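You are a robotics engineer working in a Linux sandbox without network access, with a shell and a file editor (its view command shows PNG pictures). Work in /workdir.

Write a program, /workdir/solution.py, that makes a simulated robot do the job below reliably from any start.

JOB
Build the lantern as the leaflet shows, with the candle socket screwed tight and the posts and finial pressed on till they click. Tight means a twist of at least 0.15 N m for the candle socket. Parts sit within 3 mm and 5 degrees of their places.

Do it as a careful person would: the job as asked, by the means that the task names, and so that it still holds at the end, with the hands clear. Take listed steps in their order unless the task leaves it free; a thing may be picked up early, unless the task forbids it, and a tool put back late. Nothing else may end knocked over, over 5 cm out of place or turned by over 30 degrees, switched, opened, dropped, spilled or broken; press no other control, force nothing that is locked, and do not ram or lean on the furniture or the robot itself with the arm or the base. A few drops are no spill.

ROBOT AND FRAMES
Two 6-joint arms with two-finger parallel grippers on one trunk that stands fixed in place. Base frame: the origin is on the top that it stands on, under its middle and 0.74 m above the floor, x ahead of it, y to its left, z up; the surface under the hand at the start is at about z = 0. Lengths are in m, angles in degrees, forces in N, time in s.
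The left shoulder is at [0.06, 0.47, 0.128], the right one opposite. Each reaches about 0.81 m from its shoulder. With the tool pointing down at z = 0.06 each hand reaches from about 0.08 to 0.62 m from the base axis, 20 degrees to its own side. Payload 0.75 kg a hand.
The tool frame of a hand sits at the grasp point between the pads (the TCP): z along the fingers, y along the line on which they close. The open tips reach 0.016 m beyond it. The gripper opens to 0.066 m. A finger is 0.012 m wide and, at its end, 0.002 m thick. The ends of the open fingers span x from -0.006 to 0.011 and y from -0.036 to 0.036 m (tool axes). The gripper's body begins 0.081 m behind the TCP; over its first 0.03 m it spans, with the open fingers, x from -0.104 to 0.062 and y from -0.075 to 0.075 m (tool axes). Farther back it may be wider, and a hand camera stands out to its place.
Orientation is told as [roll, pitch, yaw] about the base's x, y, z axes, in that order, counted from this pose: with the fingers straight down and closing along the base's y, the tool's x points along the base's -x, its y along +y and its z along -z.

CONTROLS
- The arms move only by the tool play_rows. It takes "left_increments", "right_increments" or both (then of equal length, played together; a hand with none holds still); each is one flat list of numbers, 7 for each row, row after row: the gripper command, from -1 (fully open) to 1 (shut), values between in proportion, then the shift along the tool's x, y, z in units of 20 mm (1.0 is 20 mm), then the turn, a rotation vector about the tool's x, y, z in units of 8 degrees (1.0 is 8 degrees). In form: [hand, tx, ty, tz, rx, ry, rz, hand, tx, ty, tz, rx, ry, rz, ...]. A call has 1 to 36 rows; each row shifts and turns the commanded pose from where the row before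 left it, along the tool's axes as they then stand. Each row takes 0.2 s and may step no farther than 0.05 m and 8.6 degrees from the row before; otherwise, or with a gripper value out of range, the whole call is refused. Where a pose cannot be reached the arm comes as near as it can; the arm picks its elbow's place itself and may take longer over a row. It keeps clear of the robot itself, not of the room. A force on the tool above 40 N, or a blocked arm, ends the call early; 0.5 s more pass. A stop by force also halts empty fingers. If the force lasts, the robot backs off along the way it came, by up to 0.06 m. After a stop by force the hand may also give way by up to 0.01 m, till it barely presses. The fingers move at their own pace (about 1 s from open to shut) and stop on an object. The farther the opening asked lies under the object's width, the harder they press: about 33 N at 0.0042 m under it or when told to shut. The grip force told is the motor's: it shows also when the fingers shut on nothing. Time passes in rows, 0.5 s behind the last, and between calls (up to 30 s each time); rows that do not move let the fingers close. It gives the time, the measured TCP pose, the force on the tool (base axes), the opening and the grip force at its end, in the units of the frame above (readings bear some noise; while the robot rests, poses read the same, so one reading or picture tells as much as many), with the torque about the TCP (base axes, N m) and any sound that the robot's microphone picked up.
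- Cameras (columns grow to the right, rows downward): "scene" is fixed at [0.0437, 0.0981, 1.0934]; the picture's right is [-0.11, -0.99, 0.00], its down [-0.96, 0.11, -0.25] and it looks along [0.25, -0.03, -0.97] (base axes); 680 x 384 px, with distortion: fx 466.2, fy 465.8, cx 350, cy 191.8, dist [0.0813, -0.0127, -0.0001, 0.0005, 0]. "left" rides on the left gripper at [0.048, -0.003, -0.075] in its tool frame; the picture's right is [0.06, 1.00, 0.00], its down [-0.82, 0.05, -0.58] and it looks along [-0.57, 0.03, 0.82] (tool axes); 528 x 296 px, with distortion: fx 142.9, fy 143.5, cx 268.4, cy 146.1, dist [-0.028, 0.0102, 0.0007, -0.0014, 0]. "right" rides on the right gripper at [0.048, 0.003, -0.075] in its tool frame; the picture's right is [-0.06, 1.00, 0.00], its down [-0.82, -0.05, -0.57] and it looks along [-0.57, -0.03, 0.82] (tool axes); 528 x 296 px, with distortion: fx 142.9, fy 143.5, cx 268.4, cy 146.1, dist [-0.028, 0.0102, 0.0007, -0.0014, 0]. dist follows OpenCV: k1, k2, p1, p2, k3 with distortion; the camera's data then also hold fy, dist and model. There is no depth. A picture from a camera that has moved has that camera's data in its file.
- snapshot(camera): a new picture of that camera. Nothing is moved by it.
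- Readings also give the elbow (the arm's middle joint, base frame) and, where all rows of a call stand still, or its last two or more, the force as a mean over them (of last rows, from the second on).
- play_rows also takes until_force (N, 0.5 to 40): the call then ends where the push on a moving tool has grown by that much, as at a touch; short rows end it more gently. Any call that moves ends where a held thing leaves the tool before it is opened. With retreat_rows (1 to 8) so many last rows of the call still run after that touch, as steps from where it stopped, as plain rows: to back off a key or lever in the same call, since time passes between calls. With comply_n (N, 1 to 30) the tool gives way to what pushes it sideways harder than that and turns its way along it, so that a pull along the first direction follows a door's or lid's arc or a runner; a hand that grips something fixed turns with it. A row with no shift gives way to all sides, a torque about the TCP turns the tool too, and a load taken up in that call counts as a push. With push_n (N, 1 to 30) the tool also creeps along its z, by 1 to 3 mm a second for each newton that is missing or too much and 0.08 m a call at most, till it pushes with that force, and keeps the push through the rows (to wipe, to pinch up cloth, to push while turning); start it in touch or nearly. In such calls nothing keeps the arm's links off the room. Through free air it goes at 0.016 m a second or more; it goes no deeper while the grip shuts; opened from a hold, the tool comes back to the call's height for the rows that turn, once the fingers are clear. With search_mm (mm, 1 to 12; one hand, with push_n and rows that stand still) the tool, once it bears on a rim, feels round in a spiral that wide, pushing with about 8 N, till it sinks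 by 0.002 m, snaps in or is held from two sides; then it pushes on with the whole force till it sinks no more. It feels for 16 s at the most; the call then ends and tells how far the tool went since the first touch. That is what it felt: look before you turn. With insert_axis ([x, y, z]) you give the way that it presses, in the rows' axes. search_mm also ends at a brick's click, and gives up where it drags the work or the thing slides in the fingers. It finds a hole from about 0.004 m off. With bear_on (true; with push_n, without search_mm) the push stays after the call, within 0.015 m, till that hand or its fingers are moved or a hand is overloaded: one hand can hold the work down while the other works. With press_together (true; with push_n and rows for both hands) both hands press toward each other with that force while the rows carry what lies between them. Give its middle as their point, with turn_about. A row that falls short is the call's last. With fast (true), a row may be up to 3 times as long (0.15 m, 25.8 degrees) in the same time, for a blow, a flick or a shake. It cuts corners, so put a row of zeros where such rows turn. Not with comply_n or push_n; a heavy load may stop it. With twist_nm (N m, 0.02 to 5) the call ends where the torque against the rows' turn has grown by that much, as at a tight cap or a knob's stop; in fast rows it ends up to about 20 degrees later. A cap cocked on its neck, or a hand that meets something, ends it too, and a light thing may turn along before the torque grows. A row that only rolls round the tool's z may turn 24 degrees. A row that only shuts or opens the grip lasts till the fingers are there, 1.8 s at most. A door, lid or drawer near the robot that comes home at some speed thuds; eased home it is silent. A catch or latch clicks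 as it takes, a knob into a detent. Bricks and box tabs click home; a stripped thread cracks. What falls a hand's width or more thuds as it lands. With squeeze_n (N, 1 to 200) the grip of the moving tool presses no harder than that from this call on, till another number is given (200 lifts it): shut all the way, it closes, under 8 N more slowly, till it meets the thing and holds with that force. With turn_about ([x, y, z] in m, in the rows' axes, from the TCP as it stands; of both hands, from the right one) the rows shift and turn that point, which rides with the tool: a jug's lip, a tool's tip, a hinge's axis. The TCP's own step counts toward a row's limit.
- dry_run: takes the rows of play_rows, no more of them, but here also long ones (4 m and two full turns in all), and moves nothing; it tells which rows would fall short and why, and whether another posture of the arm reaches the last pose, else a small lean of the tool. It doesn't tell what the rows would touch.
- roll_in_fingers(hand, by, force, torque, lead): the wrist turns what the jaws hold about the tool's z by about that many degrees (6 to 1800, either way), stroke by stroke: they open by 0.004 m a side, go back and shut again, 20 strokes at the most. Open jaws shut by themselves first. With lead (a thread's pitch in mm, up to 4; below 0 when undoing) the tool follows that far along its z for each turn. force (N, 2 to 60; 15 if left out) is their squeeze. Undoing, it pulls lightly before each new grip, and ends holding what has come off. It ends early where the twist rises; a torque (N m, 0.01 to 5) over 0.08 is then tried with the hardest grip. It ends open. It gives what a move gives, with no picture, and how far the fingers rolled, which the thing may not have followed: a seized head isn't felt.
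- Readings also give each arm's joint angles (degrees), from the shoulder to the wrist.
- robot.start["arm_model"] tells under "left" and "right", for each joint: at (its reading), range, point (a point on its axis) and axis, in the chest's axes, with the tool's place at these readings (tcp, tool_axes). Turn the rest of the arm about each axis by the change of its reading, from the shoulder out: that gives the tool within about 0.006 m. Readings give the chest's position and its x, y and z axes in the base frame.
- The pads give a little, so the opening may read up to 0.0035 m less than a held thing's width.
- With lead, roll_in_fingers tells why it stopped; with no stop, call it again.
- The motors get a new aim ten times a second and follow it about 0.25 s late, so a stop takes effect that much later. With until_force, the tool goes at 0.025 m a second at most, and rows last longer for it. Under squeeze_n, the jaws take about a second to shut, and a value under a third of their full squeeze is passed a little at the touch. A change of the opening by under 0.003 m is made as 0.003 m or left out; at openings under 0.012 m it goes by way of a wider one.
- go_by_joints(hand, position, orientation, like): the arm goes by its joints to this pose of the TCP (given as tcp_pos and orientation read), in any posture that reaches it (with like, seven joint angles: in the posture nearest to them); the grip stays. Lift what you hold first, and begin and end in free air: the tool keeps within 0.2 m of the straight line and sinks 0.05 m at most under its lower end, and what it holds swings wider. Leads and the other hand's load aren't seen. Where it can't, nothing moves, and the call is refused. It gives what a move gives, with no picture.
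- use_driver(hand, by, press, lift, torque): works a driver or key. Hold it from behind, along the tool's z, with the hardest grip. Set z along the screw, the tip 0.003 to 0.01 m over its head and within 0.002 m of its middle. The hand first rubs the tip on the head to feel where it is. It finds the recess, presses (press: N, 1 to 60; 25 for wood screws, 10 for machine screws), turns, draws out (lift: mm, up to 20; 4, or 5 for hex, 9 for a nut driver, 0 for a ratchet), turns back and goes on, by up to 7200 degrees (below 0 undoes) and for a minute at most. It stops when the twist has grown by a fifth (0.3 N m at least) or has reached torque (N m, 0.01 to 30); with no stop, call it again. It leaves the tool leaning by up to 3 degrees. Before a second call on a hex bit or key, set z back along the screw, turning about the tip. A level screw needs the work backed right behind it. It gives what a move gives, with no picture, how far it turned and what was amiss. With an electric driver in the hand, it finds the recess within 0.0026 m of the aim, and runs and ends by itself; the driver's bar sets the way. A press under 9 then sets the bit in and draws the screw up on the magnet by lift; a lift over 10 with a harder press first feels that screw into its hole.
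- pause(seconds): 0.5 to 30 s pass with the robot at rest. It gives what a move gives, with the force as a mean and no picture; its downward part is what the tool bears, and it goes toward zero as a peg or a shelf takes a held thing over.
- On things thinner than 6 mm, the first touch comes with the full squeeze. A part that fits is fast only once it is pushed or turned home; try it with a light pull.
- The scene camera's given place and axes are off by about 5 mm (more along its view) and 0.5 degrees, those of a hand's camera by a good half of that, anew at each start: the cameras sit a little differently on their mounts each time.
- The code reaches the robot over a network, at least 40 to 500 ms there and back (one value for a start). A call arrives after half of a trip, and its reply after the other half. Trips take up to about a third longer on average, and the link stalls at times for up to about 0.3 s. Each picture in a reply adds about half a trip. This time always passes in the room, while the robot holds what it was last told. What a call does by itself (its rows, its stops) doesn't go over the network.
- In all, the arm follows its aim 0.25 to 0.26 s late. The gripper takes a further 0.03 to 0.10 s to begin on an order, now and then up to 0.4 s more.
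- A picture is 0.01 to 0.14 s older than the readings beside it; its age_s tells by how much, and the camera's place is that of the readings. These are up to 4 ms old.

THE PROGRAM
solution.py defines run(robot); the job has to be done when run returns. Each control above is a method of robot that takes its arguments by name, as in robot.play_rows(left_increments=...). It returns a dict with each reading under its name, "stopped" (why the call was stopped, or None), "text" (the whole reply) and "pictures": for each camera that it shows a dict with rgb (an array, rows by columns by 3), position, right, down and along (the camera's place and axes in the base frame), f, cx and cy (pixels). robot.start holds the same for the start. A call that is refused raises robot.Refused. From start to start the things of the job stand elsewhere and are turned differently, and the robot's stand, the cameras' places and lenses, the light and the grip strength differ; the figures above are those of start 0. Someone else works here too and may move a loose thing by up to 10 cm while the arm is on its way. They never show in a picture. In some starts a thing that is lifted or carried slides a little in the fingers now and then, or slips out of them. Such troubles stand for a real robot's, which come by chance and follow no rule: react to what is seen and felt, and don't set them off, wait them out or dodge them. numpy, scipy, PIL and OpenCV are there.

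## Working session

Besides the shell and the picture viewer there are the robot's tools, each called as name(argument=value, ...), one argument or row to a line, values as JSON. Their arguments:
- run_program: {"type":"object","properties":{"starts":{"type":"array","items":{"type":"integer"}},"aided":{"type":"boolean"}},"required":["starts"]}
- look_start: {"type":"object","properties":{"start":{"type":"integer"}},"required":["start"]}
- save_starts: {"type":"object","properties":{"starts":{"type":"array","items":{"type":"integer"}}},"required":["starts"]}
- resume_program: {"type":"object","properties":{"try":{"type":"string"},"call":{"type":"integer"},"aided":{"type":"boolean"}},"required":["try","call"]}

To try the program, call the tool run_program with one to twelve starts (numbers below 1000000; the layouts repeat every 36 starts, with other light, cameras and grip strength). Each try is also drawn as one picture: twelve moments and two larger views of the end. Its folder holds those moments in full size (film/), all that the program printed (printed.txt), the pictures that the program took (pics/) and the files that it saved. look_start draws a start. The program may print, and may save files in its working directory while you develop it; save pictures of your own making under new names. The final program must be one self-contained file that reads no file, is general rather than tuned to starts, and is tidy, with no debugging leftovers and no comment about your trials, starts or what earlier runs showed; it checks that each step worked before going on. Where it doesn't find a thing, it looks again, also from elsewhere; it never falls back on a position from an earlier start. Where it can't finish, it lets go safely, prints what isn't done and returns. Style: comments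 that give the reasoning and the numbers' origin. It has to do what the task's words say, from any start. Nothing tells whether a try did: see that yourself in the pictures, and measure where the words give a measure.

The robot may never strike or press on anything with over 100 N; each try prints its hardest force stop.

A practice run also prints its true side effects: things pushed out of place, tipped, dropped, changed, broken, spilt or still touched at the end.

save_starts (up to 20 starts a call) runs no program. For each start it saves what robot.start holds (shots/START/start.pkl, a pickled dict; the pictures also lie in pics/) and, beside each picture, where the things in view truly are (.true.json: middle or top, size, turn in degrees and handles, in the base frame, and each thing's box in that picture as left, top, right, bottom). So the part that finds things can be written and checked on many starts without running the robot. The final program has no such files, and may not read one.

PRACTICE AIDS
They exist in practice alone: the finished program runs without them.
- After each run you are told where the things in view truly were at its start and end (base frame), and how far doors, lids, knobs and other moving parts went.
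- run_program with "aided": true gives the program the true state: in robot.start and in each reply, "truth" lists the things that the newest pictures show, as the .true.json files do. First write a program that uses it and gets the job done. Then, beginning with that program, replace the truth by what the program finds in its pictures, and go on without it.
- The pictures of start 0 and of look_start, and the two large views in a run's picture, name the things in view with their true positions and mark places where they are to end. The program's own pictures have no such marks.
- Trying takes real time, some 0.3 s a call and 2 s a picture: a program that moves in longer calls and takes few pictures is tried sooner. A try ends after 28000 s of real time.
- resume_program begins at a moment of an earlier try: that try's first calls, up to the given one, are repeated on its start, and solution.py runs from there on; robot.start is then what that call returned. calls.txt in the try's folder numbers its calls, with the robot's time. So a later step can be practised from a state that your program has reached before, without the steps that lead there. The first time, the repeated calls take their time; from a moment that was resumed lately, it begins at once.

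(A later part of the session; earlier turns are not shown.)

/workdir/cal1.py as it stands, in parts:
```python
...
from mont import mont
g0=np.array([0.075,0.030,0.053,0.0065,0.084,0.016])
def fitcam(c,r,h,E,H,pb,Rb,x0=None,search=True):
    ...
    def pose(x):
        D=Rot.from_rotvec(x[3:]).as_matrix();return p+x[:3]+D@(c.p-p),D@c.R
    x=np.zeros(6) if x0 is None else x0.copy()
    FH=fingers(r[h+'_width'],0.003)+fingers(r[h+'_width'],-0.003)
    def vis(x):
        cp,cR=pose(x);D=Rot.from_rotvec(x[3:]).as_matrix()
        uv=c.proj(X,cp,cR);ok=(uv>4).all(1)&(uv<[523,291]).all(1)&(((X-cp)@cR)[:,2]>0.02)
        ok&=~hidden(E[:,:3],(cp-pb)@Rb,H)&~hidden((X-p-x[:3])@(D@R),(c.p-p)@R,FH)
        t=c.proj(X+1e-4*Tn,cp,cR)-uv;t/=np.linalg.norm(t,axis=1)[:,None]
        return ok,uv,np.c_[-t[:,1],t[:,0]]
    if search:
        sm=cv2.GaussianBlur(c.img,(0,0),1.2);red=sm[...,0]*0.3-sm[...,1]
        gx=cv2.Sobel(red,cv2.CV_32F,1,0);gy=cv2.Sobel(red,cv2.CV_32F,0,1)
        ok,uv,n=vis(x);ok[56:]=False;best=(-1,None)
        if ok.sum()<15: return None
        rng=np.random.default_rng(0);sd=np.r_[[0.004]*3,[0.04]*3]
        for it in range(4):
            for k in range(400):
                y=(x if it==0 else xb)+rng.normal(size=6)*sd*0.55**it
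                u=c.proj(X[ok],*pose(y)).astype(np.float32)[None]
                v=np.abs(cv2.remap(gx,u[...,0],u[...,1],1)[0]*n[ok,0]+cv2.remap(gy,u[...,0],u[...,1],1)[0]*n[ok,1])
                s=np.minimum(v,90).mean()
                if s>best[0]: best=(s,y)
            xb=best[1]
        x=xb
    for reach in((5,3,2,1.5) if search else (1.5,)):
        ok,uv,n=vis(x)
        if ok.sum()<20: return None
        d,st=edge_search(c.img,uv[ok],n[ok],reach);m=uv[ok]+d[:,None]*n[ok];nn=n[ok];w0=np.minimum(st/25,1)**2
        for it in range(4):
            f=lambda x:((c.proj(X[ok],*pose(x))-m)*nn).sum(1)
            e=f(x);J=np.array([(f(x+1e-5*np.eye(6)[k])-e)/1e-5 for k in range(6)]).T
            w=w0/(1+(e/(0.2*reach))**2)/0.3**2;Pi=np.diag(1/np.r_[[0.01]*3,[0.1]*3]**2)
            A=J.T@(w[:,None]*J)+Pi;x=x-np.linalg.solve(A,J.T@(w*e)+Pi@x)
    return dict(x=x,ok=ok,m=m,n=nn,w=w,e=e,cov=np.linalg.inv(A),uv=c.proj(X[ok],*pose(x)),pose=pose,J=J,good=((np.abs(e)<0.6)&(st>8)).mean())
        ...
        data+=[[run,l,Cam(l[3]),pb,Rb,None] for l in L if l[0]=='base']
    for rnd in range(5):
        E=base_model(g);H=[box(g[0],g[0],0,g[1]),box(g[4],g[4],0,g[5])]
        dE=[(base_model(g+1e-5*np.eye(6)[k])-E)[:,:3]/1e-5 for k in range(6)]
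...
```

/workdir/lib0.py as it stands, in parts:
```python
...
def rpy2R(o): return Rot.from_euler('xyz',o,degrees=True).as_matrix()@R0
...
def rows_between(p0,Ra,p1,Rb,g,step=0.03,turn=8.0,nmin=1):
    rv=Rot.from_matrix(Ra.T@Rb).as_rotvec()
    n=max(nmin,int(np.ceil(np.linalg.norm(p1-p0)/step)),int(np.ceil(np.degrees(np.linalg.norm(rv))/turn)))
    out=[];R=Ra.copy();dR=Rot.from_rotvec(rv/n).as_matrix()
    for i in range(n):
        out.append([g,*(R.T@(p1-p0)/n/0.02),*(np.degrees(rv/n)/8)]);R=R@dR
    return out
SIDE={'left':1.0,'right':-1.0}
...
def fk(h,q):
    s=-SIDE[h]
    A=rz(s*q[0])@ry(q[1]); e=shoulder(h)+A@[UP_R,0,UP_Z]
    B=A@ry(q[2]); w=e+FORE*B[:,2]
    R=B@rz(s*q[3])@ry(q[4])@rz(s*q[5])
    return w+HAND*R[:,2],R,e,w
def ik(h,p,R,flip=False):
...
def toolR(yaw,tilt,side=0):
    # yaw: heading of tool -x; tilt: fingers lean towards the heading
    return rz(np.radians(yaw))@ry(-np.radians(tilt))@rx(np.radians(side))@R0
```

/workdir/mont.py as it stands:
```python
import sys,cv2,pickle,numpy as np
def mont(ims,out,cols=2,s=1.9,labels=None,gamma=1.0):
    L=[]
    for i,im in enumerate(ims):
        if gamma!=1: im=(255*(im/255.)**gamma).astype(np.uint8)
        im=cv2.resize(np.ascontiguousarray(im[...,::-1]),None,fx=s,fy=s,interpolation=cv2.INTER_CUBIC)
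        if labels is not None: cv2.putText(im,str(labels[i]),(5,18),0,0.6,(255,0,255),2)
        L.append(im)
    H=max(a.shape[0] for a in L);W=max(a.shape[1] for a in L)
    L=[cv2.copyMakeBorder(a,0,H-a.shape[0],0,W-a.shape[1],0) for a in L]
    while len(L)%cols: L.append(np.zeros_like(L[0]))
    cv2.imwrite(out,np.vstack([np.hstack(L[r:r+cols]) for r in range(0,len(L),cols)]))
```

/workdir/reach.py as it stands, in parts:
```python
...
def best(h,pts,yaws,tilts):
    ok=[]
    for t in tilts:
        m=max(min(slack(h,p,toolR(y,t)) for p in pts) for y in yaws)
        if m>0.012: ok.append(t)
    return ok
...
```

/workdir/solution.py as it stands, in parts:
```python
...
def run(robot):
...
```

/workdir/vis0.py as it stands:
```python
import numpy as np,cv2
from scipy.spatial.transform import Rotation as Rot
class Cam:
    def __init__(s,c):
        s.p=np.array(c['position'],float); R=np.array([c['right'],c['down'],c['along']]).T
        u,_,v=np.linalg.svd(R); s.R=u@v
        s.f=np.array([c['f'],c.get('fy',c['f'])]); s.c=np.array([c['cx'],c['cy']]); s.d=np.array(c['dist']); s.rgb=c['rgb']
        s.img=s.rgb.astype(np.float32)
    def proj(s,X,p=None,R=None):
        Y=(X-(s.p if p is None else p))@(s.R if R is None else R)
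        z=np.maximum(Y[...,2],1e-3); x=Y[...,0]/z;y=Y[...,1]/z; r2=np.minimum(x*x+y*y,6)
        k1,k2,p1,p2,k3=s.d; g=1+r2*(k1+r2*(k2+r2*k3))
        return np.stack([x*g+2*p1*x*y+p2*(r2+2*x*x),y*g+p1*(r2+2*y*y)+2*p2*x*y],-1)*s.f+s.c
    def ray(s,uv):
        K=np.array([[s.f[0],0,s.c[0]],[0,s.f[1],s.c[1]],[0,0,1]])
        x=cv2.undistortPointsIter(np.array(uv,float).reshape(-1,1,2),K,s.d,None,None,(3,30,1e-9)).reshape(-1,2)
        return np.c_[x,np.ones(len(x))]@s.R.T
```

View /workdir/v/a.png

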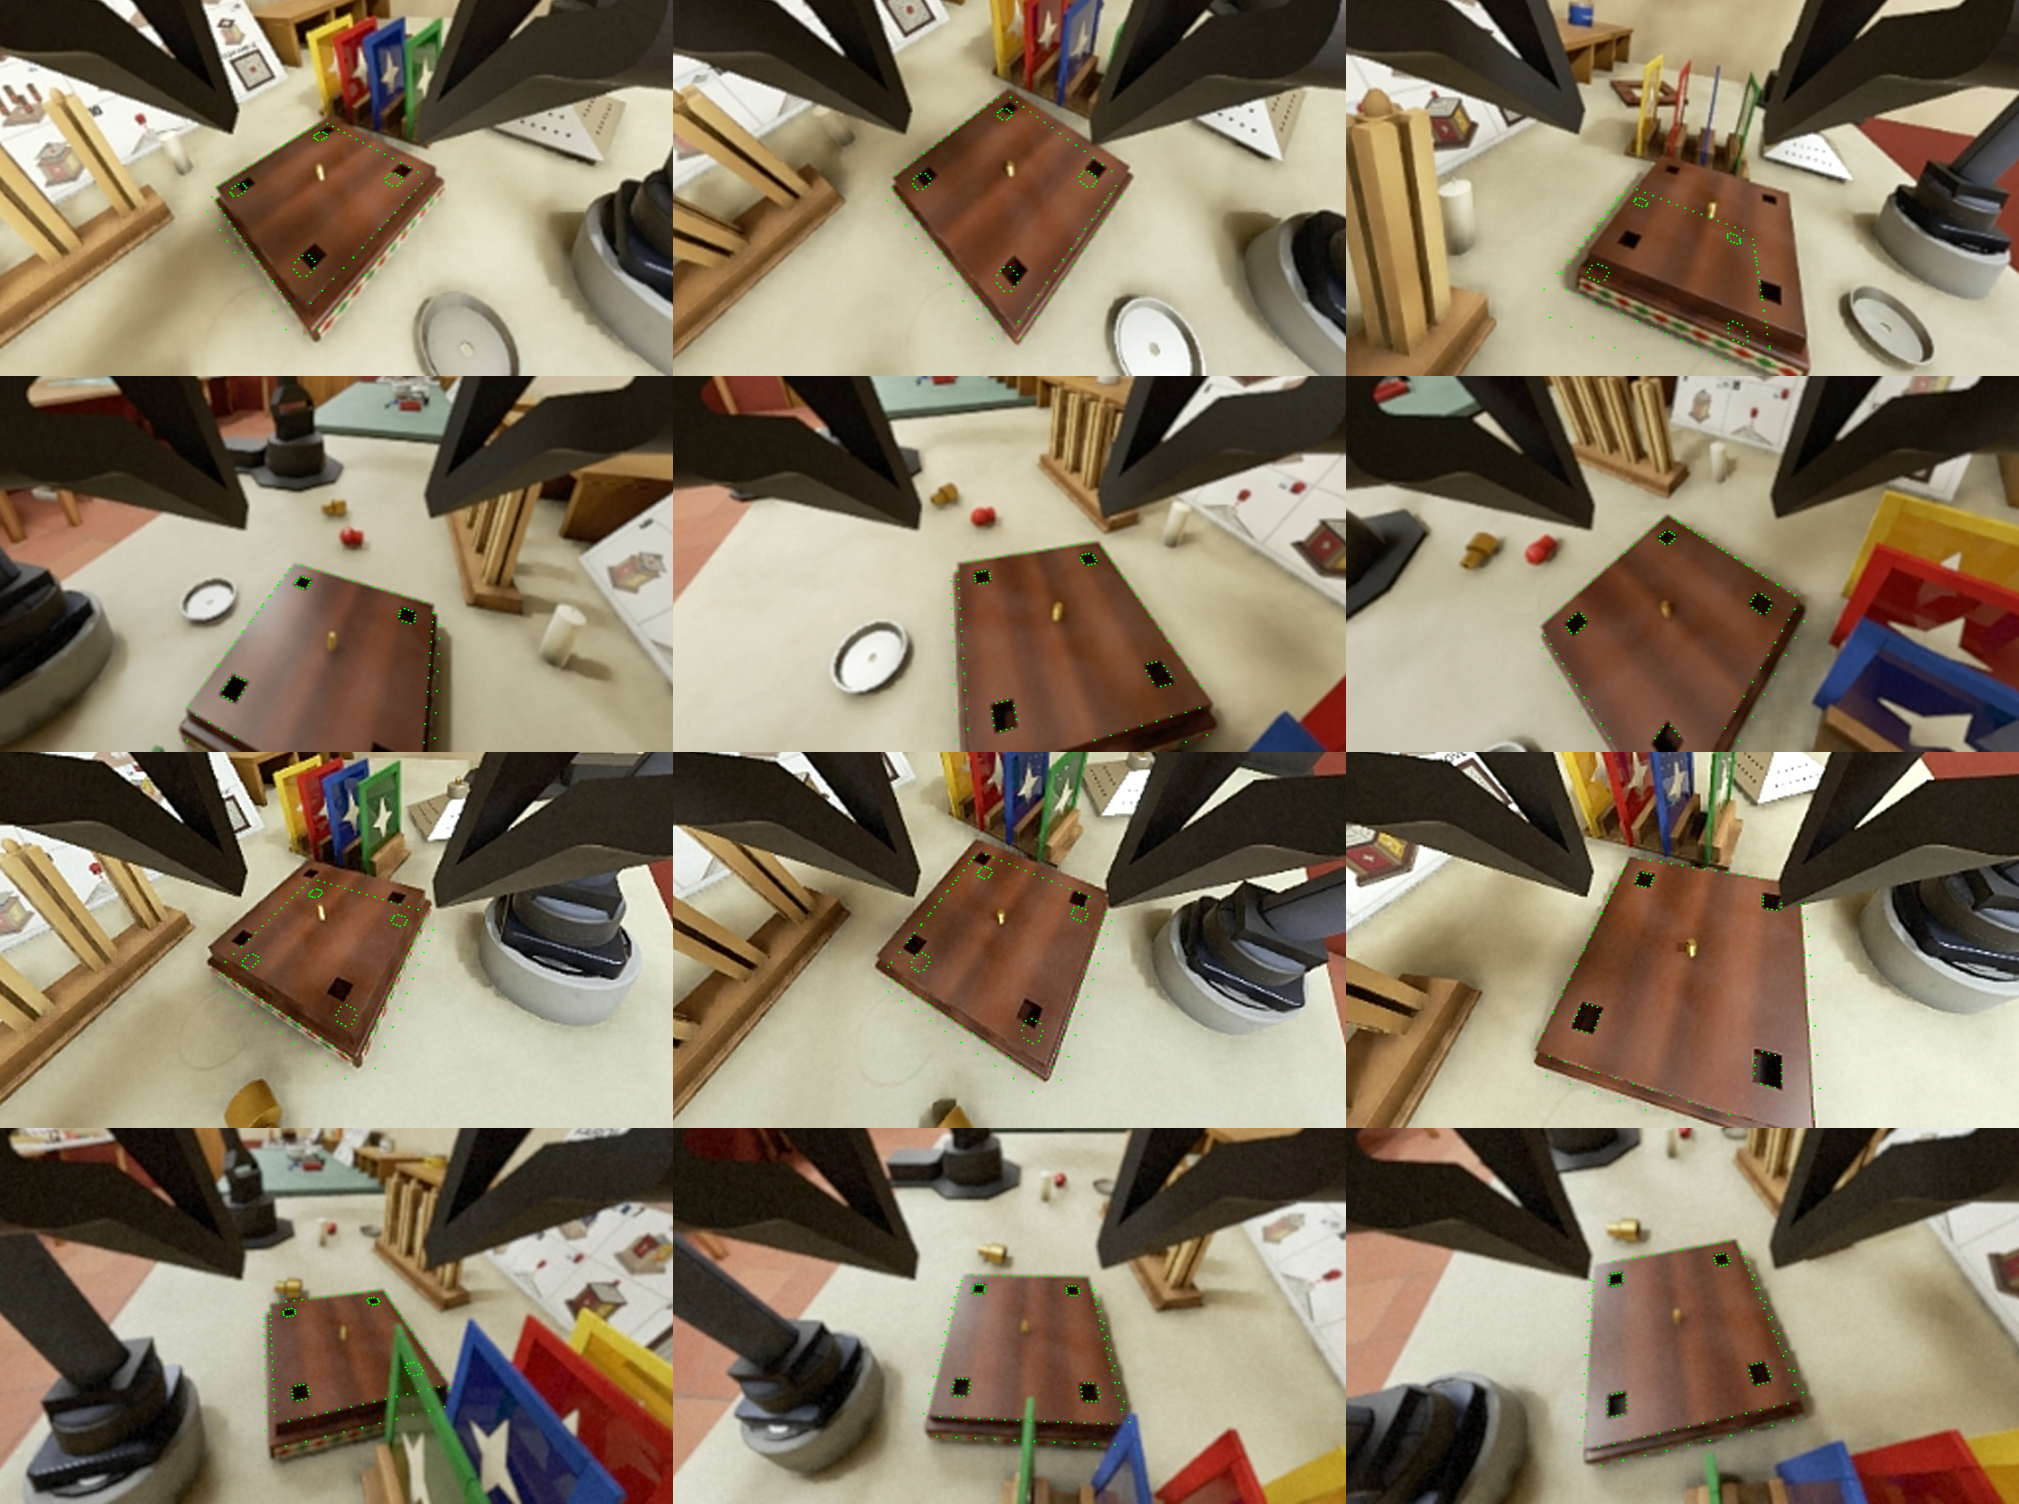

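```bash
cd /workdir; python3 - <<'E'
s=open('cal1.py').read()
a=s.index("    if search:\n");b=s.index("    for reach in")
s=s[:a]+'''    if search:
        sm=np.log(cv2.GaussianBlur(c.img,(0,0),1.0)+8)
        red=np.clip((sm[...,0]-sm[...,1]-0.15)/0.25,0,1)*np.clip((sm[...,0]-3.6)/0.4,0,1);dark=np.clip((4.0-sm[...,0])/0.6,0,1)
        ok,uv,n=vis(x);ok[104:]=False;best=(-1e9,None)
        if ok.sum()<15: return None
        inw=np.cross([0,0,1],Tn);hole=np.arange(len(X))>=56
        def smp(im,u): u=u.astype(np.float32)[None];return cv2.remap(im,u[...,0],u[...,1],1)[0]
        def score(y):
            po=pose(y);a=ok&~hole;b=ok&hole
            s=(smp(red,c.proj(X[a]+0.004*inw[a],*po))-0.5*smp(red,c.proj(X[a]-0.004*inw[a],*po))).sum() if a.any() else 0
            if b.any(): s+=(smp(dark,c.proj(X[b]+0.003*inw[b],*po))+smp(red,c.proj(X[b]-0.004*inw[b],*po))).sum()
            return s
        rng=np.random.default_rng(0);sd=np.r_[[0.004]*3,[0.04]*3]
        for it in range(5):
            for k in range(600 if it==0 else 200):
                y=(x if it==0 else best[1])+rng.normal(size=6)*sd*0.55**it
                s=score(y)
                if s>best[0]: best=(s,y)
        x=best[1]
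'''+s[b:]
s=s.replace("(5,3,2,1.5) if","(2.5,2,1.5) if").replace("g0=np.array([0.075,0.030,0.053,0.0065,0.084,0.016])","g0=np.array([0.076,0.030,0.0537,0.007,0.084,0.0145])").replace("range(5):\n        E=","range(7):\n        E=")
open('cal1.py','w').write(s)
E
python3 cal1.py; python3 - <<'E'
from geo0 import *
import pickle
D=pickle.load(open('cal1.pkl','rb'))
for run in('005_start9','005_start30'):
  for h in SIDE:
    print(run,h)
    for d in [d for d in D if d[0]==run and d[1]==h and d[4]['good']>0.6][:12]:
        r=d[2];x=d[4]['x'];p=np.array(r[h+'_tcp_pos']);R=rpy2R(r[h+'_orientation']);q=ik(h,p,R)
        q2=ik(h,p+x[:3],Rot.from_rotvec(x[3:]).as_matrix()@R)
        print(np.round(np.degrees(q)),'dp',np.round(x[:3]*1e3,1),'dR',np.round(np.degrees(x[3:]),1),'tool',np.round(np.degrees(R.T@x[3:]),1),'dq',np.round(np.degrees(q2-q),1) if q2 is not None else None)
E
```

```text
[76.47 30.   53.99  7.08 84.   14.19] [0.8 0.7 0.9 0.8 0.7 0.9 0.7 0.8 0.8 0.8 0.8 0.7 0.7 0.7 0.8 0.9 0.7 0.7
 0.8 0.8]
[76.69 30.   54.12  7.11 84.   13.68] [0.8 0.8 0.9 0.9 0.8 0.9 0.7 0.9 0.8 0.8 0.8 0.8 0.8 0.8 0.8 0.9 0.8 0.7
 0.8 0.8]
[77.17 30.   54.46  7.16 84.   13.12] [0.9 0.7 0.9 0.9 0.8 0.9 0.7 0.9 0.8 0.6 0.9 0.8 0.7 0.8 0.8 0.9 0.7 0.7
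 0.9 0.7]
[77.37 30.   54.6   7.18 84.   12.6 ] [0.9 0.7 0.9 0.9 0.9 0.9 0.7 0.9 0.9 0.6 0.9 0.8 0.7 0.9 0.8 0.9 0.7 0.7
 0.8 0.8]
[77.59 30.   54.76  7.21 84.   12.12] [0.9 0.8 0.9 0.9 0.9 1.  0.8 1.  1.  0.6 0.9 0.8 0.8 0.9 0.9 1.  0.8 0.8
 0.9 0.8]
[77.76 30.   54.88  7.22 84.   11.7 ] [0.9 0.8 0.9 1.  0.9 1.  0.9 1.  1.  0.6 0.9 0.8 0.8 0.9 0.9 1.  0.9 0.9
 0.9 0.9]
[77.87 30.   54.97  7.23 84.   11.42] [0.9 0.9 0.9 1.  0.9 1.  0.9 1.  1.  0.6 0.9 0.8 0.8 0.9 0.9 1.  0.9 0.9
 0.9 0.9]
005_start9 left
[ 89. -15. 118. -24.  62.  42.] dp [-5.8 -7.4 -5.1] dR [-0.8 -2.2 -1. ] tool [-0.9 -2.1  1.2] dq [ 2.4  1.1  0.7 -3.4 -1.5  3.2]
[ 72.   8.  90.  -6.  75. -67.] dp [ 0.6  1.2 -6.8] dR [ 0.2 -1.8 -0.5] tool [-1.   1.4  0.7] dq [ 0.7 -0.2  1.8 -1.9 -1.9  0.7]
[ 35.  -8. 108.  33.  74. -89.] dp [ -2.8   3.4 -11.7] dR [ 1.9 -1.2 -0.4] tool [0.  2.2 0.5] dq [ 1.  -0.3  1.8 -2.2 -1.7  0.2]
[  53.  -13.  108.   15.   66. -148.] dp [ 4.4  1.4 -8.6] dR [ 1.5 -1.9 -0.3] tool [1.9 1.1 1. ] dq [ 0.6  0.5  0.8 -2.5 -1.3  0.3]
[ 72.  -8. 103.  -6.  69.  23.] dp [-4.4 -5.5 -6.1] dR [ 0.1 -2.5 -0.3] tool [-1.9 -1.5  0.9] dq [ 2.5  0.5  0.9 -3.3 -1.7  2.8]
[ 57. -35. 127.  14.  54. -83.] dp [ 0.5  1.9 -8.9] dR [ 0.9 -1.6 -0.3] tool [-0.2  1.3  1.3] dq [ 0.9 -0.2  1.7 -2.  -1.7  0.4]
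[ 65.  26.  53.  -1. 100.  15.] dp [-2.  -4.2 -8.6] dR [ 0.2 -1.7  0.3] tool [-1.5 -0.9 -0.3] dq [ 1.1 -0.1  1.8 -1.7 -2.2  1.1]
[ 52.   9.  80.  15.  85. -47.] dp [-3.3  0.8 -8.8] dR [ 1.1 -2.   0. ] tool [-1.8  1.4  0.3] dq [ 1.4 -0.7  2.3 -2.4 -2.2  0.9]
[ 72.   9.  85. -10.  79.  69.] dp [-2.2 -8.4 -6.1] dR [ 0.  -2.8 -0.3] tool [-0.1 -2.8  0.5] dq [ 1.9  1.   0.2 -3.  -1.6  2.2]
[66. -6. 98. -3. 74. 32.] dp [  7.7   1.1 -16.8] dR [-2.7 -1.1 -0.4] tool [ 1.7 -2.4  0.2] dq [-1.5 -1.2  5.   0.6 -6.9 -1.7]
[ 65. -12. 105.   4.  64. -30.] dp [-2.5 -0.  -7.9] dR [ 0.2 -1.9 -0.3] tool [-1.6  0.3  1.1] dq [ 1.5 -0.4  2.  -2.3 -2.2  1.3]
[ 92. -14. 116. -33.  66. -54.] dp [-0.7 -2.4 -3.7] dR [-0.4 -1.8 -1. ] tool [-1.5  1.   1. ] dq [ 1.   0.3  1.2 -2.5 -1.2  1.6]
005_start9 right
[ 57.  12.  81.  23.  66. -57.] dp [-2.8 -0.7  3.6] dR [ 2.3  1.2 -2.5] tool [ 1.  -2.3  2.5] dq [-0.2 -1.8  2.6  1.8 -2.8  1.3]
[ 73. -14. 113.  -4.  45. -45.] dp [-3.4 -0.4  3.2] dR [ 2.9  2.4 -1.7] tool [ 0.4 -2.4  3.3] dq [-0.4 -1.3  1.4  2.4 -2.1  1.2]
[ 66.  27.  56.   5.  87. -44.] dp [-4.5  1.3  3. ] dR [ 2.3  0.9 -2. ] tool [ 0.4 -2.4  2.2] dq [-0.  -1.8  2.7  1.4 -2.9  2. ]
[  60.    1.  102.   25.   46. -136.] dp [-1.5  0.7  3.9] dR [ 2.   1.6 -2.4] tool [2.  0.4 2.8] dq [-0.1 -1.   1.3  1.9 -1.9  1.4]
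[76. 23. 71. -8. 68. 13.] dp [-5.7  0.9  3.2] dR [ 2.7  1.6 -1.9] tool [-1.8 -1.6  2.8] dq [ 0.1 -1.6  2.1  1.4 -2.6  2.4]
[  62.   19.   73.   11.   77. -117.] dp [-3.8  1.5  2.6] dR [ 2.5  0.9 -2.4] tool [ 2.6 -0.4  2.3] dq [-0.1 -1.7  2.6  1.6 -3.   1.7]
[ 53.  18.  78.  29.  70. -76.] dp [-2.9 -0.2  2.3] dR [ 2.1  0.9 -2.7] tool [ 1.8 -2.   2.3] dq [-0.1 -1.9  3.1  1.9 -3.3  0.9]
[68. 17. 73.  1. 72. 77.] dp [-5.   2.1  3.9] dR [ 2.2  1.5 -2. ] tool [-1.9  1.1  2.6] dq [ 0.1 -1.1  1.2  1.5 -1.7  2.2]
[ 65.  28.  38.   4. 104. -40.] dp [-3.8 -1.   2.2] dR [ 2.6  1.1 -1.7] tool [ 0.  -2.7  1.9] dq [-0.4 -3.3  5.4  1.8 -4.2  1.7]
[ 73.  24.  54.  -7.  91. 106.] dp [-5.1  3.   2.9] dR [ 2.3  1.4 -1.8] tool [-1.   2.   2.3] dq [ 0.  -0.9  1.   1.7 -1.6  2.3]
[73. 13. 67. -2. 84. 15.] dp [-4.3  0.2  3.2] dR [ 2.7  1.6 -1.8] tool [-2.2 -1.5  2.4] dq [-0.2 -1.7  2.2  1.8 -2.5  1.9]
[ 72.  36.  36.  -2. 104.  61.] dp [-5.2  2.4  2.7] dR [ 2.2  1.1 -1.7] tool [-2.2  0.6  1.9] dq [ 0.  -1.8  2.8  1.6 -2.6  2.3]
005_start30 left
[ 99. -18. 121. -25.  64.  45.] dp [-1.8 -2.9 -7.5] dR [0.1 0.6 0.9] tool [ 0.1  0.6 -1. ] dq [ 0.   1.2  0.3  0.2 -0.9  1.5]
[  41.  -13.  113.   33.   75. -126.] dp [-4.1 -3.2 -6.2] dR [-1.   0.7  0.7] tool [-1.  -0.8 -0.6] dq [ 0.3 -0.2  1.8  1.5 -1.9 -0.4]
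[ 60. -18. 113.  14.  66. -55.] dp [-1.8 -5.  -4.5] dR [-0.3  1.   0.5] tool [ 0.5 -0.5 -0.8] dq [ 0.3  0.8  0.2  0.8 -1.   0.5]
[ 81. -13. 108.  -7.  69.  51.] dp [  4.9 -12.6 -19.5] dR [0.3 0.1 0.8] tool [-0.4  0.1 -0.7] dq [-0.4  3.1  0.6 -0.2 -3.4  0.8]
[108. -38. 141. -46.  53.  73.] dp [-1.3 -2.2 -6.3] dR [0.2 0.7 1. ] tool [-0.4  0.6 -1. ] dq [ 0.1  1.3  0.2 -0.3 -0.5  2.2]
[ 64. -40. 131.  13.  56. -83.] dp [-2.3 -3.5 -5.8] dR [-0.7  1.3  0.4] tool [-0.  -1.  -1.1] dq [ 0.1  0.4  1.1  1.4 -1.7  0.1]
[ 71.  23.  45.  -2. 112.  40.] dp [ 0.9 -2.5 -9.9] dR [-0.   1.   0.2] tool [ 0.5  0.8 -0.2] dq [-0.4  0.   2.   1.  -1.7  0.2]
[ 71.  20.  64.  -1.  96. -47.] dp [-5.  -5.5 -8.4] dR [0.3 0.4 0.6] tool [ 0.5  0.1 -0.6] dq [ 0.7  1.   0.1  0.3 -0.7  1.3]
[ 58.   4.  87.  15.  84. -65.] dp [-4.3 -2.7 -6.3] dR [-0.8  0.5  0.6] tool [-0.2 -0.9 -0.5] dq [ 0.4 -0.3  1.8  0.8 -2.1  0.4]
[ 73. -11. 104.  -3.  74.  32.] dp [-0.8 -3.8 -6.5] dR [-0.1  0.8  0.7] tool [ 0.5  0.5 -0.9] dq [-0.1  0.8  0.4  0.7 -1.   0.6]
[ 72. -17. 109.   3.  65. -29.] dp [-1.3 -3.8 -6.3] dR [-0.5  1.2  0.5] tool [ 0.8 -0.6 -1. ] dq [-0.2  0.6  0.7  1.2 -1.4  0.2]
[103. -18. 121. -34.  68. -51.] dp [-4.2 -1.9 -8.4] dR [0.1 1.  0.8] tool [ 0.7 -0.5 -0.9] dq [ 0.3  1.1  0.4  0.6 -0.8  1.7]
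005_start30 right
[ 80. -17. 115.  -4.  46.  -0.] dp [-3.9 -0.2 -3.9] dR [ 0.3  0.9 -1.1] tool [-0.1 -0.   1.4] dq [ 0.7 -0.1  0.8 -0.4 -0.7  2.4]
[  72.   23.   62.    5.   85. -130.] dp [-3.   2.6 -5.4] dR [ 0.3  0.3 -1.3] tool [0.3 0.  1.3] dq [ 0.4  0.   1.   0.1 -1.4  1.6]
[ 66.  -1. 104.  25.  46. -58.] dp [-0.2 -0.4 -4.6] dR [ 0.3  0.7 -1.5] tool [ 0.5 -0.3  1.6] dq [ 0.1 -0.1  1.3  0.5 -1.6  1. ]
[  67.   15.   77.   12.   76. -117.] dp [-1.7  1.5 -5.2] dR [ 0.4  0.4 -1.4] tool [0.6 0.  1.4] dq [ 0.2 -0.2  1.3  0.3 -1.7  1.3]
[ 59.  15.  81.  30.  69. -78.] dp [ 1.   1.2 -3.8] dR [-0.   0.7 -1.4] tool [ 0.2 -0.3  1.5] dq [-0.1  0.2  0.5  0.4 -0.9  0.9]
[75. 14. 77.  1. 70. 77.] dp [-2.1 -0.2 -6.7] dR [ 0.7  1.  -1. ] tool [-0.6  0.6  1.4] dq [-0.1 -0.4  2.   0.9 -2.1  0.9]
[ 72.  24.  46.   4. 100. -41.] dp [-1.7  2.  -5. ] dR [ 0.2  0.7 -0.9] tool [-0.4 -0.4  1. ] dq [ 0.  -0.2  1.4  0.6 -1.3  1. ]
[  67.    6.   83.   10.   68. -114.] dp [-3.2  1.6 -4.6] dR [ 0.4  0.4 -1.3] tool [0.4 0.2 1.4] dq [ 0.5 -0.2  1.3 -0.1 -1.6  1.8]
[ 85. -17. 123. -16.  36.  37.] dp [-4.8 -1.2 -5.8] dR [ 0.5  0.7 -1. ] tool [ 0.  -0.2  1.2] dq [ 1.1 -0.   1.3 -1.9 -1.   3.9]
[  65.   15.   78.   21.   72. -173.] dp [-2.1  2.5 -4. ] dR [ 0.1  0.4 -1.6] tool [0.1 0.5 1.6] dq [ 0.4  0.   0.8  0.  -1.4  1.7]
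[ 68.   2. 100.  17.  56. -43.] dp [-1.2  0.5 -4.5] dR [ 0.3  0.7 -1.5] tool [ 0.2 -0.4  1.6] dq [ 0.2 -0.1  1.1  0.3 -1.5  1.4]
[ 64.  -9. 109.  24.  52.   5.] dp [-2.5 -0.9 -3.9] dR [ 0.6  0.6 -1.5] tool [-0.2 -0.8  1.5] dq [ 0.4 -0.6  1.7  0.3 -1.9  1.4]
```

```bash
cd /workdir; cat > cal2.py <<'E'
from geo0 import *
import pickle
D=pickle.load(open('cal1.pkl','rb'))
def jac(h,q):
    p,R,_,_=fk(h,q);J=np.zeros((6,6))
    for k in range(6):
        p2,R2,_,_=fk(h,q+1e-6*np.eye(6)[k]);J[:3,k]=(p2-p)/1e-6;J[3:,k]=Rot.from_matrix(R2@R.T).as_rotvec()/1e-6
    return J
def grav(h,q):
    def U(q):
        p,R,e,w=fk(h,q);return 0.8*e[2]*0.6+0.7*(e[2]+w[2])/2+0.9*(w+0.08*R[:,2])[2]
    return np.array([(U(q+1e-6*np.eye(6)[k])-U(q))/1e-6 for k in range(6)])*9.81
for mode in('q','q+mount','q+mount+sag','q+mount+sag+fric','const+mount'):
 print(mode)
 for run in('005_start9','005_start30'):
  for h in SIDE:
    A=[];Y=[];C=[]
    for d in D:
        if not(d[0]==run and d[1]==h and d[4]['good']>0.8): continue
        r=d[2];p=np.array(r[h+'_tcp_pos']);R=rpy2R(r[h+'_orientation']);q=ik(h,p,R);J=jac(h,q);qc=ik(h,*d[3])
        F=[J*0.05,np.eye(6)[:,:3]*0.003] if mode[0]=='q' else [np.diag([0.01]*3+[0.05]*3)]
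        if 'mount' in mode: F.append(np.vstack([R*0.003,np.zeros((3,3))]))
        if 'sag' in mode: F.append(J*grav(h,q)*0.01)
        if 'fric' in mode: F.append(J*(qc-q)*1.0)
        A.append(np.hstack(F));Y.append(d[4]['x']);C.append(d[4]['cov']*2+np.diag([0.0004]*3+[0.002]*3)**2)
    w=np.ones(len(A))
    for it in range(5):
        H=np.eye(A[0].shape[1])+sum(k*a.T@np.linalg.inv(c)@a for a,c,k in zip(A,C,w));x=np.linalg.solve(H,sum(k*a.T@np.linalg.inv(c)@y for a,c,y,k in zip(A,C,Y,w)))
        E=np.array([y-a@x for a,y in zip(A,Y)]);chi=np.array([e@np.linalg.inv(c)@e for e,c in zip(E,C)]);w=1/(1+chi/20)
    print(run[4:],h,len(A),'chi %.1f'%np.median(chi),np.round(1.48*np.median(np.abs(E),0)*np.r_[[1e3]*3,[57.3]*3],2),'dq',np.round(x[:6]*0.05*57.3,1),np.round(x[6:12]*3,1),np.round(x[12:],1))
E
python3 cal2.py
```

```text
q
start9 left 34 chi 36.6 [1.98 4.17 0.77 0.25 0.39 0.13] dq [ 1.1  0.3 -0.2 -2.5 -0.8  1. ] [-5.2  0.6 -7. ] []
start9 right 33 chi 3.0 [0.99 1.   0.69 0.25 0.26 0.08] dq [ 0.1 -0.6 -0.   1.3 -1.4  2.3] [-1.6 -4.4 -3.6] []
start30 left 34 chi 8.7 [1.77 0.73 0.95 0.21 0.24 0.09] dq [-0.3  0.5 -0.7  0.9  0.4  0.3] [-0.9 -1.4 -7.7] []
start30 right 33 chi 4.7 [0.95 1.16 0.8  0.24 0.16 0.12] dq [-0.6  0.3  0.4  0.7 -1.   0.5] [-5.6 -1.  -2. ] []
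q+mount
start9 left 34 chi 2.5 [1.13 0.53 0.51 0.14 0.4  0.11] dq [ 0.7  0.4 -0.3 -2.4 -0.6  0.6] [-2.6 -0.9 -6.2  1.6 -4.8 -0.4] []
start9 right 33 chi 2.3 [1.1  0.88 0.71 0.23 0.24 0.05] dq [ 0.1 -0.5 -0.4  1.3 -1.1  2.3] [-1.9 -3.3 -7.   0.4 -0.2 -2.9] []
start30 left 34 chi 2.0 [0.91 0.69 0.53 0.21 0.21 0.09] dq [-0.3  0.4 -0.5  0.9  0.2  0.2] [-2.3  0.3 -6.4 -2.4  0.5  1.4] []
start30 right 33 chi 2.4 [1.05 0.74 0.84 0.27 0.15 0.11] dq [-0.7  0.5  0.   0.7 -0.8  0.5] [-6.8 -0.6 -3.8  0.7 -0.4 -2.1] []
q+mount+sag
start9 left 34 chi 2.2 [1.18 0.54 0.42 0.15 0.35 0.11] dq [ 0.7  0.6  0.4 -2.4 -0.6  0.6] [-2.7 -0.6 -6.7  1.6 -4.8 -0.7] [ 0.   0.   0.3  0.4 -0.3  0. ]
start9 right 33 chi 2.2 [1.09 0.87 0.71 0.25 0.24 0.07] dq [ 0.1 -0.5 -0.6  1.3 -1.1  2.3] [-1.8 -3.7 -5.8  0.4 -0.2 -1.6] [ 0.   0.  -0.1 -0.7 -0.1  0. ]
start30 left 34 chi 1.8 [0.87 0.72 0.52 0.21 0.2  0.09] dq [-0.3  0.4 -0.4  0.9  0.2  0.2] [-2.3  0.2 -6.8 -2.4  0.5  1. ] [0.  0.  0.1 0.1 0.1 0. ]
start30 right 33 chi 2.6 [1.2  0.77 0.92 0.29 0.17 0.11] dq [-0.6  0.5 -0.9  0.7 -0.8  0.5] [-6.8 -1.3 -3.1  0.7 -0.4 -1.3] [ 0.  -0.  -0.4  0.  -0.4  0. ]
q+mount+sag+fric
start9 left 34 chi 2.3 [1.18 0.53 0.43 0.16 0.35 0.08] dq [ 0.7  0.6  0.4 -2.4 -0.6  0.7] [-2.7 -0.7 -6.6  1.6 -4.8 -0.7] [ 0.   0.   0.3  0.4 -0.3  0.   0.   0.   0.   0.1 -0.   0.1]
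start9 right 33 chi 2.3 [1.06 0.91 0.67 0.26 0.24 0.08] dq [ 0.1 -0.4 -0.7  1.4 -1.1  2.3] [-1.8 -3.9 -5.7  0.4 -0.1 -1.7] [ 0.   0.  -0.1 -0.7 -0.1  0.  -0.   0.  -0.  -0.  -0.  -0. ]
start30 left 34 chi 1.6 [0.93 0.69 0.56 0.23 0.23 0.08] dq [-0.3  0.4 -0.3  0.9  0.2  0.2] [-2.2  0.3 -6.9 -2.4  0.4  0.9] [ 0.   0.   0.1  0.1  0.1  0.  -0.   0.  -0.  -0.  -0.1 -0.1]
start30 right 33 chi 2.7 [1.07 0.66 0.81 0.3  0.16 0.11] dq [-0.6  0.6 -0.8  0.7 -0.9  0.5] [-6.8 -1.6 -2.9  0.7 -0.3 -1.6] [ 0.  -0.  -0.3  0.  -0.4  0.  -0.1 -0.  -0.  -0.1  0.  -0.1]
const+mount
start9 left 34 chi 23.8 [1.52 1.55 2.11 0.69 0.61 0.39] dq [ 0.4 -1.2 -3.7  0.6 -2.3 -0.3] [ 1.6 -5.3 -5.9] []
start9 right 33 chi 11.4 [0.9  0.71 1.03 0.28 0.33 0.28] dq [-1.1  0.9 -0.8  2.4  1.4 -2.1] [ 0.6 -0.  -6.2] []
start30 left 34 chi 10.7 [1.37 0.74 1.05 0.35 0.24 0.19] dq [-0.7 -0.3 -1.8 -0.4  0.9  0.6] [-2.4  0.9  1.2] []
start30 right 33 chi 6.9 [1.13 0.81 1.26 0.32 0.23 0.24] dq [-0.7  0.5 -2.4  0.5  0.6 -1.3] [ 0.6 -0.2 -3.3] []
```

```bash
cd /workdir
python3 - <<'E'
from lib0 import *
import pickle
np.set_printoptions(linewidth=200,suppress=True)
for run in('005_start9','005_start30'):
  L,T=pickle.load(open(f'runs/{run}/log.pkl','rb'))
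  for h in SIDE:
    S=[];M=[];prev=None
    for l in L:
        if l[0]!='base' or l[1]!=h: continue
        r=l[2];q=ik(h,np.array(r[h+'_tcp_pos']),rpy2R(r[h+'_orientation']));qc=ik(h,*l[4])
        if prev is not None: S.append(np.degrees(qc-q));M.append(np.degrees(qc-prev))
        prev=qc
    S=np.array(S);M=np.array(M)
    print(run,h)
    for sg in(1,-1):
        print('  ',sg,[ '%.2f~%.2f'%(np.median(S[M[:,j]*sg>4,j]),np.std(S[M[:,j]*sg>4,j])) for j in range(6)])
E
cat lib0.py > solution.py; cat >> solution.py <<'E'
def run(robot):
    s=robot.start; LOG=[]
    T={t['name']:t for t in s['truth']}
    cmd={h:(np.array(s[h+'_tcp_pos']),rpy2R(s[h+'_orientation'])) for h in SIDE}
    def go(h,p,R,g=-1):
        p=np.array(p,float)
        q1=ik(h,p,R)
        if q1 is None: print('no ik',p); return None
        q0=ik(h,*cmd[h]);rows=[];last=cmd[h]
        n=int(np.ceil(np.abs(q1-q0).max()/0.1))+1
        for t in np.arange(1,n+1)/n:
            a=fk(h,q0+t*(q1-q0))[:2];rows+=rows_between(*last,*a,g,step=0.045);last=a
        rows+=[[g,0,0,0,0,0,0]]*2
        for i in range(0,len(rows),36):
            r=robot.play_rows(**{h+'_increments':[float(x) for row in rows[i:i+36] for x in row]})
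            if r['stopped']: print('STOP',r['stopped'])
        cmd[h]=(p,R); return r
    def snap(h,name,r):
        c=robot.snapshot(camera=h)['pictures'][h]
        LOG.append((name,h,{k:v for k,v in r.items() if k not in('text','truth')},c,cmd[h]))
    go('right',[0.3,-0.3,0.3],toolR(60,40))
    go('left',[0.3,0.1,0.24],toolR(-60,0))
    go('right',[0.3,-0.08,0.36],toolR(90,80))
    for y in(-180,-135,-90,0):
        r=go('left',[0.3,0.1,0.24],toolR(y,0));snap('right','hand',r)
    r=go('left',[0.3,0.1,0.24],toolR(0,0),1);snap('right','hand',r)
    r=go('left',[0.3,0.1,0.24],toolR(-90,0),1);snap('right','hand',r)
    go('right',[0.3,-0.02,0.26],toolR(90,70))
    r=go('left',[0.3,0.1,0.24],toolR(-90,0),0);snap('right','hand',r)
    r=go('left',[0.3,0.1,0.24],toolR(0,0),0);snap('right','hand',r)
    snap('scene' if 0 else 'left','x',r)
    pickle.dump((LOG,T),open('log.pkl','wb'))
E
```

```text
005_start9 left
   1 ['0.16~0.10', '-0.11~0.14', '0.36~0.20', '0.60~0.19', '-0.19~0.10', '-0.04~0.16']
   -1 ['-0.47~0.17', '-0.71~0.30', '-0.28~0.19', '0.46~0.10', '-0.16~0.27', '-0.65~0.22']
005_start9 right
   1 ['0.19~0.15', '0.93~0.20', '-0.19~0.21', '0.36~0.15', '0.27~0.28', '0.26~0.39']
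   -1 ['-0.40~0.13', '-0.27~0.21', '-1.13~0.30', '0.40~0.30', '0.01~0.19', '-0.37~0.28']
005_start30 left
   1 ['-0.33~0.16', '-0.03~0.35', '0.11~0.21', '1.26~0.35', '-0.05~0.40', '-0.42~0.34']
   -1 ['-0.93~0.20', '-0.91~0.32', '-0.51~0.36', '1.11~0.21', '-0.04~0.37', '-0.90~0.41']
005_start30 right
   1 ['0.18~0.16', '0.63~0.20', '0.01~0.19', '0.23~0.19', '0.14~0.17', '0.51~0.29']
   -1 ['-0.33~0.17', '-0.43~0.24', '-0.92~0.29', '0.17~0.32', '0.12~0.15', '-0.28~0.27']
```

run_program(
  starts=[0],
  aided=true,
)

```text
start 0: the program ran to its end; ended at 41 s after 21 calls; force stops 0; side effects: none; picture: runs/006_start0/film.png
truly, at the start (base frame, m): lantern base middle [0.365, 0.074, 0.026], turned 174.0 degrees; drip dish middle [0.166, 0.12, 0.006], turned -153.0 degrees; lantern candle middle [0.475, 0.241, 0.031], turned 107.0 degrees; blue pane middle [0.268, -0.143, 0.072], turned -72.0 degrees; yellow pane middle [0.354, -0.115, 0.072], turned -72.0 degrees; red pane middle [0.311, -0.129, 0.072], turned -72.0 degrees; green pane middle [0.222, -0.157, 0.072], turned -72.0 degrees; top frame middle [0.434, -0.31, 0.007], turned 18.0 degrees; tin roof middle [0.238, -0.328, 0.04], turned -23.0 degrees; candle socket middle [0.505, 0.381, 0.015], turned 117.0 degrees; grooved post middle [0.292, 0.38, 0.088], turned -75.0 degrees; grooved post middle [0.306, 0.325, 0.088], turned -75.0 degrees; grooved post middle [0.32, 0.271, 0.088], turned -75.0 degrees; grooved post middle [0.334, 0.217, 0.088], turned -75.0 degrees; roof finial middle [0.285, 0.454, 0.013], turned -59.0 degrees; post holder middle [0.313, 0.298, 0.012], turned -75.0 degrees
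truly, at the end (base frame, m): lantern base middle [0.365, 0.074, 0.026], turned 174.0 degrees; drip dish middle [0.166, 0.12, 0.006], turned -153.0 degrees; lantern candle middle [0.475, 0.241, 0.031], turned 107.0 degrees; blue pane middle [0.268, -0.143, 0.072], turned -72.0 degrees; yellow pane middle [0.354, -0.115, 0.072], turned -72.0 degrees; red pane middle [0.311, -0.129, 0.072], turned -72.0 degrees; green pane middle [0.222, -0.157, 0.072], turned -72.0 degrees; top frame middle [0.434, -0.31, 0.007], turned 18.0 degrees; tin roof middle [0.238, -0.328, 0.04], turned -23.0 degrees; candle socket middle [0.505, 0.381, 0.015], turned 117.0 degrees; grooved post middle [0.292, 0.38, 0.088], turned -75.0 degrees; grooved post middle [0.306, 0.325, 0.088], turned -75.0 degrees; grooved post middle [0.32, 0.271, 0.088], turned -75.0 degrees; grooved post middle [0.334, 0.217, 0.088], turned -75.0 degrees; roof finial middle [0.285, 0.454, 0.013], turned -59.0 degrees; pane holder middle [0.288, -0.136, 0.017], turned -72.0 degrees
```

```bash
cd /workdir
python3 - <<'E'
from geo0 import *
from mont import *
L,T=pickle.load(open('runs/006_start0/log.pkl','rb'))
ims=[]
for i in(0,2,3,5,6,7):
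    l=L[i];c=Cam(l[3]);r=l[2];p=np.array(r['left_tcp_pos']);R=rpy2R(r['left_orientation'])
    # rectify on to the tool plane that faces the camera, 0.5 mm per pixel, grid every 20 mm
    v=R.T@(c.p-p);ax=1 if abs(v[0])>abs(v[1]) else 0
    a,z=np.meshgrid(np.arange(-130,130,0.4),np.arange(-230,30,0.4));X=np.zeros(a.shape+(3,));X[...,ax]=a/1e3;X[...,2]=z/1e3
    uv=c.proj(X@R.T+p).astype(np.float32);im=cv2.remap((255*(c.rgb/255.)**0.55).astype(np.uint8),uv[...,0],uv[...,1],cv2.INTER_CUBIC)
    for k in range(-120,121,20): x=int((k+130)/0.4);im[::4,x]=(0,255,0);cv2.putText(im,str(k),(x-12,645),0,0.4,(255,0,0))
    for k in range(-220,21,20): y=int((k+230)/0.4);im[y,::4]=(0,255,0);cv2.putText(im,str(k),(0,y),0,0.4,(255,0,0))
    print(i,'xy'[ax],np.round(v*1e3));ims.append(im)
mont(ims,'v/a.png',cols=3,s=1)
E
```

```text
0 x [ -6. 267. -87.]
2 y [-267.   -2.  -88.]
3 x [   1. -267.  -89.]
5 y [-266.   -5.  -88.]
6 y [-211.   -5.   -3.]
7 x [   2. -211.   -3.]
```

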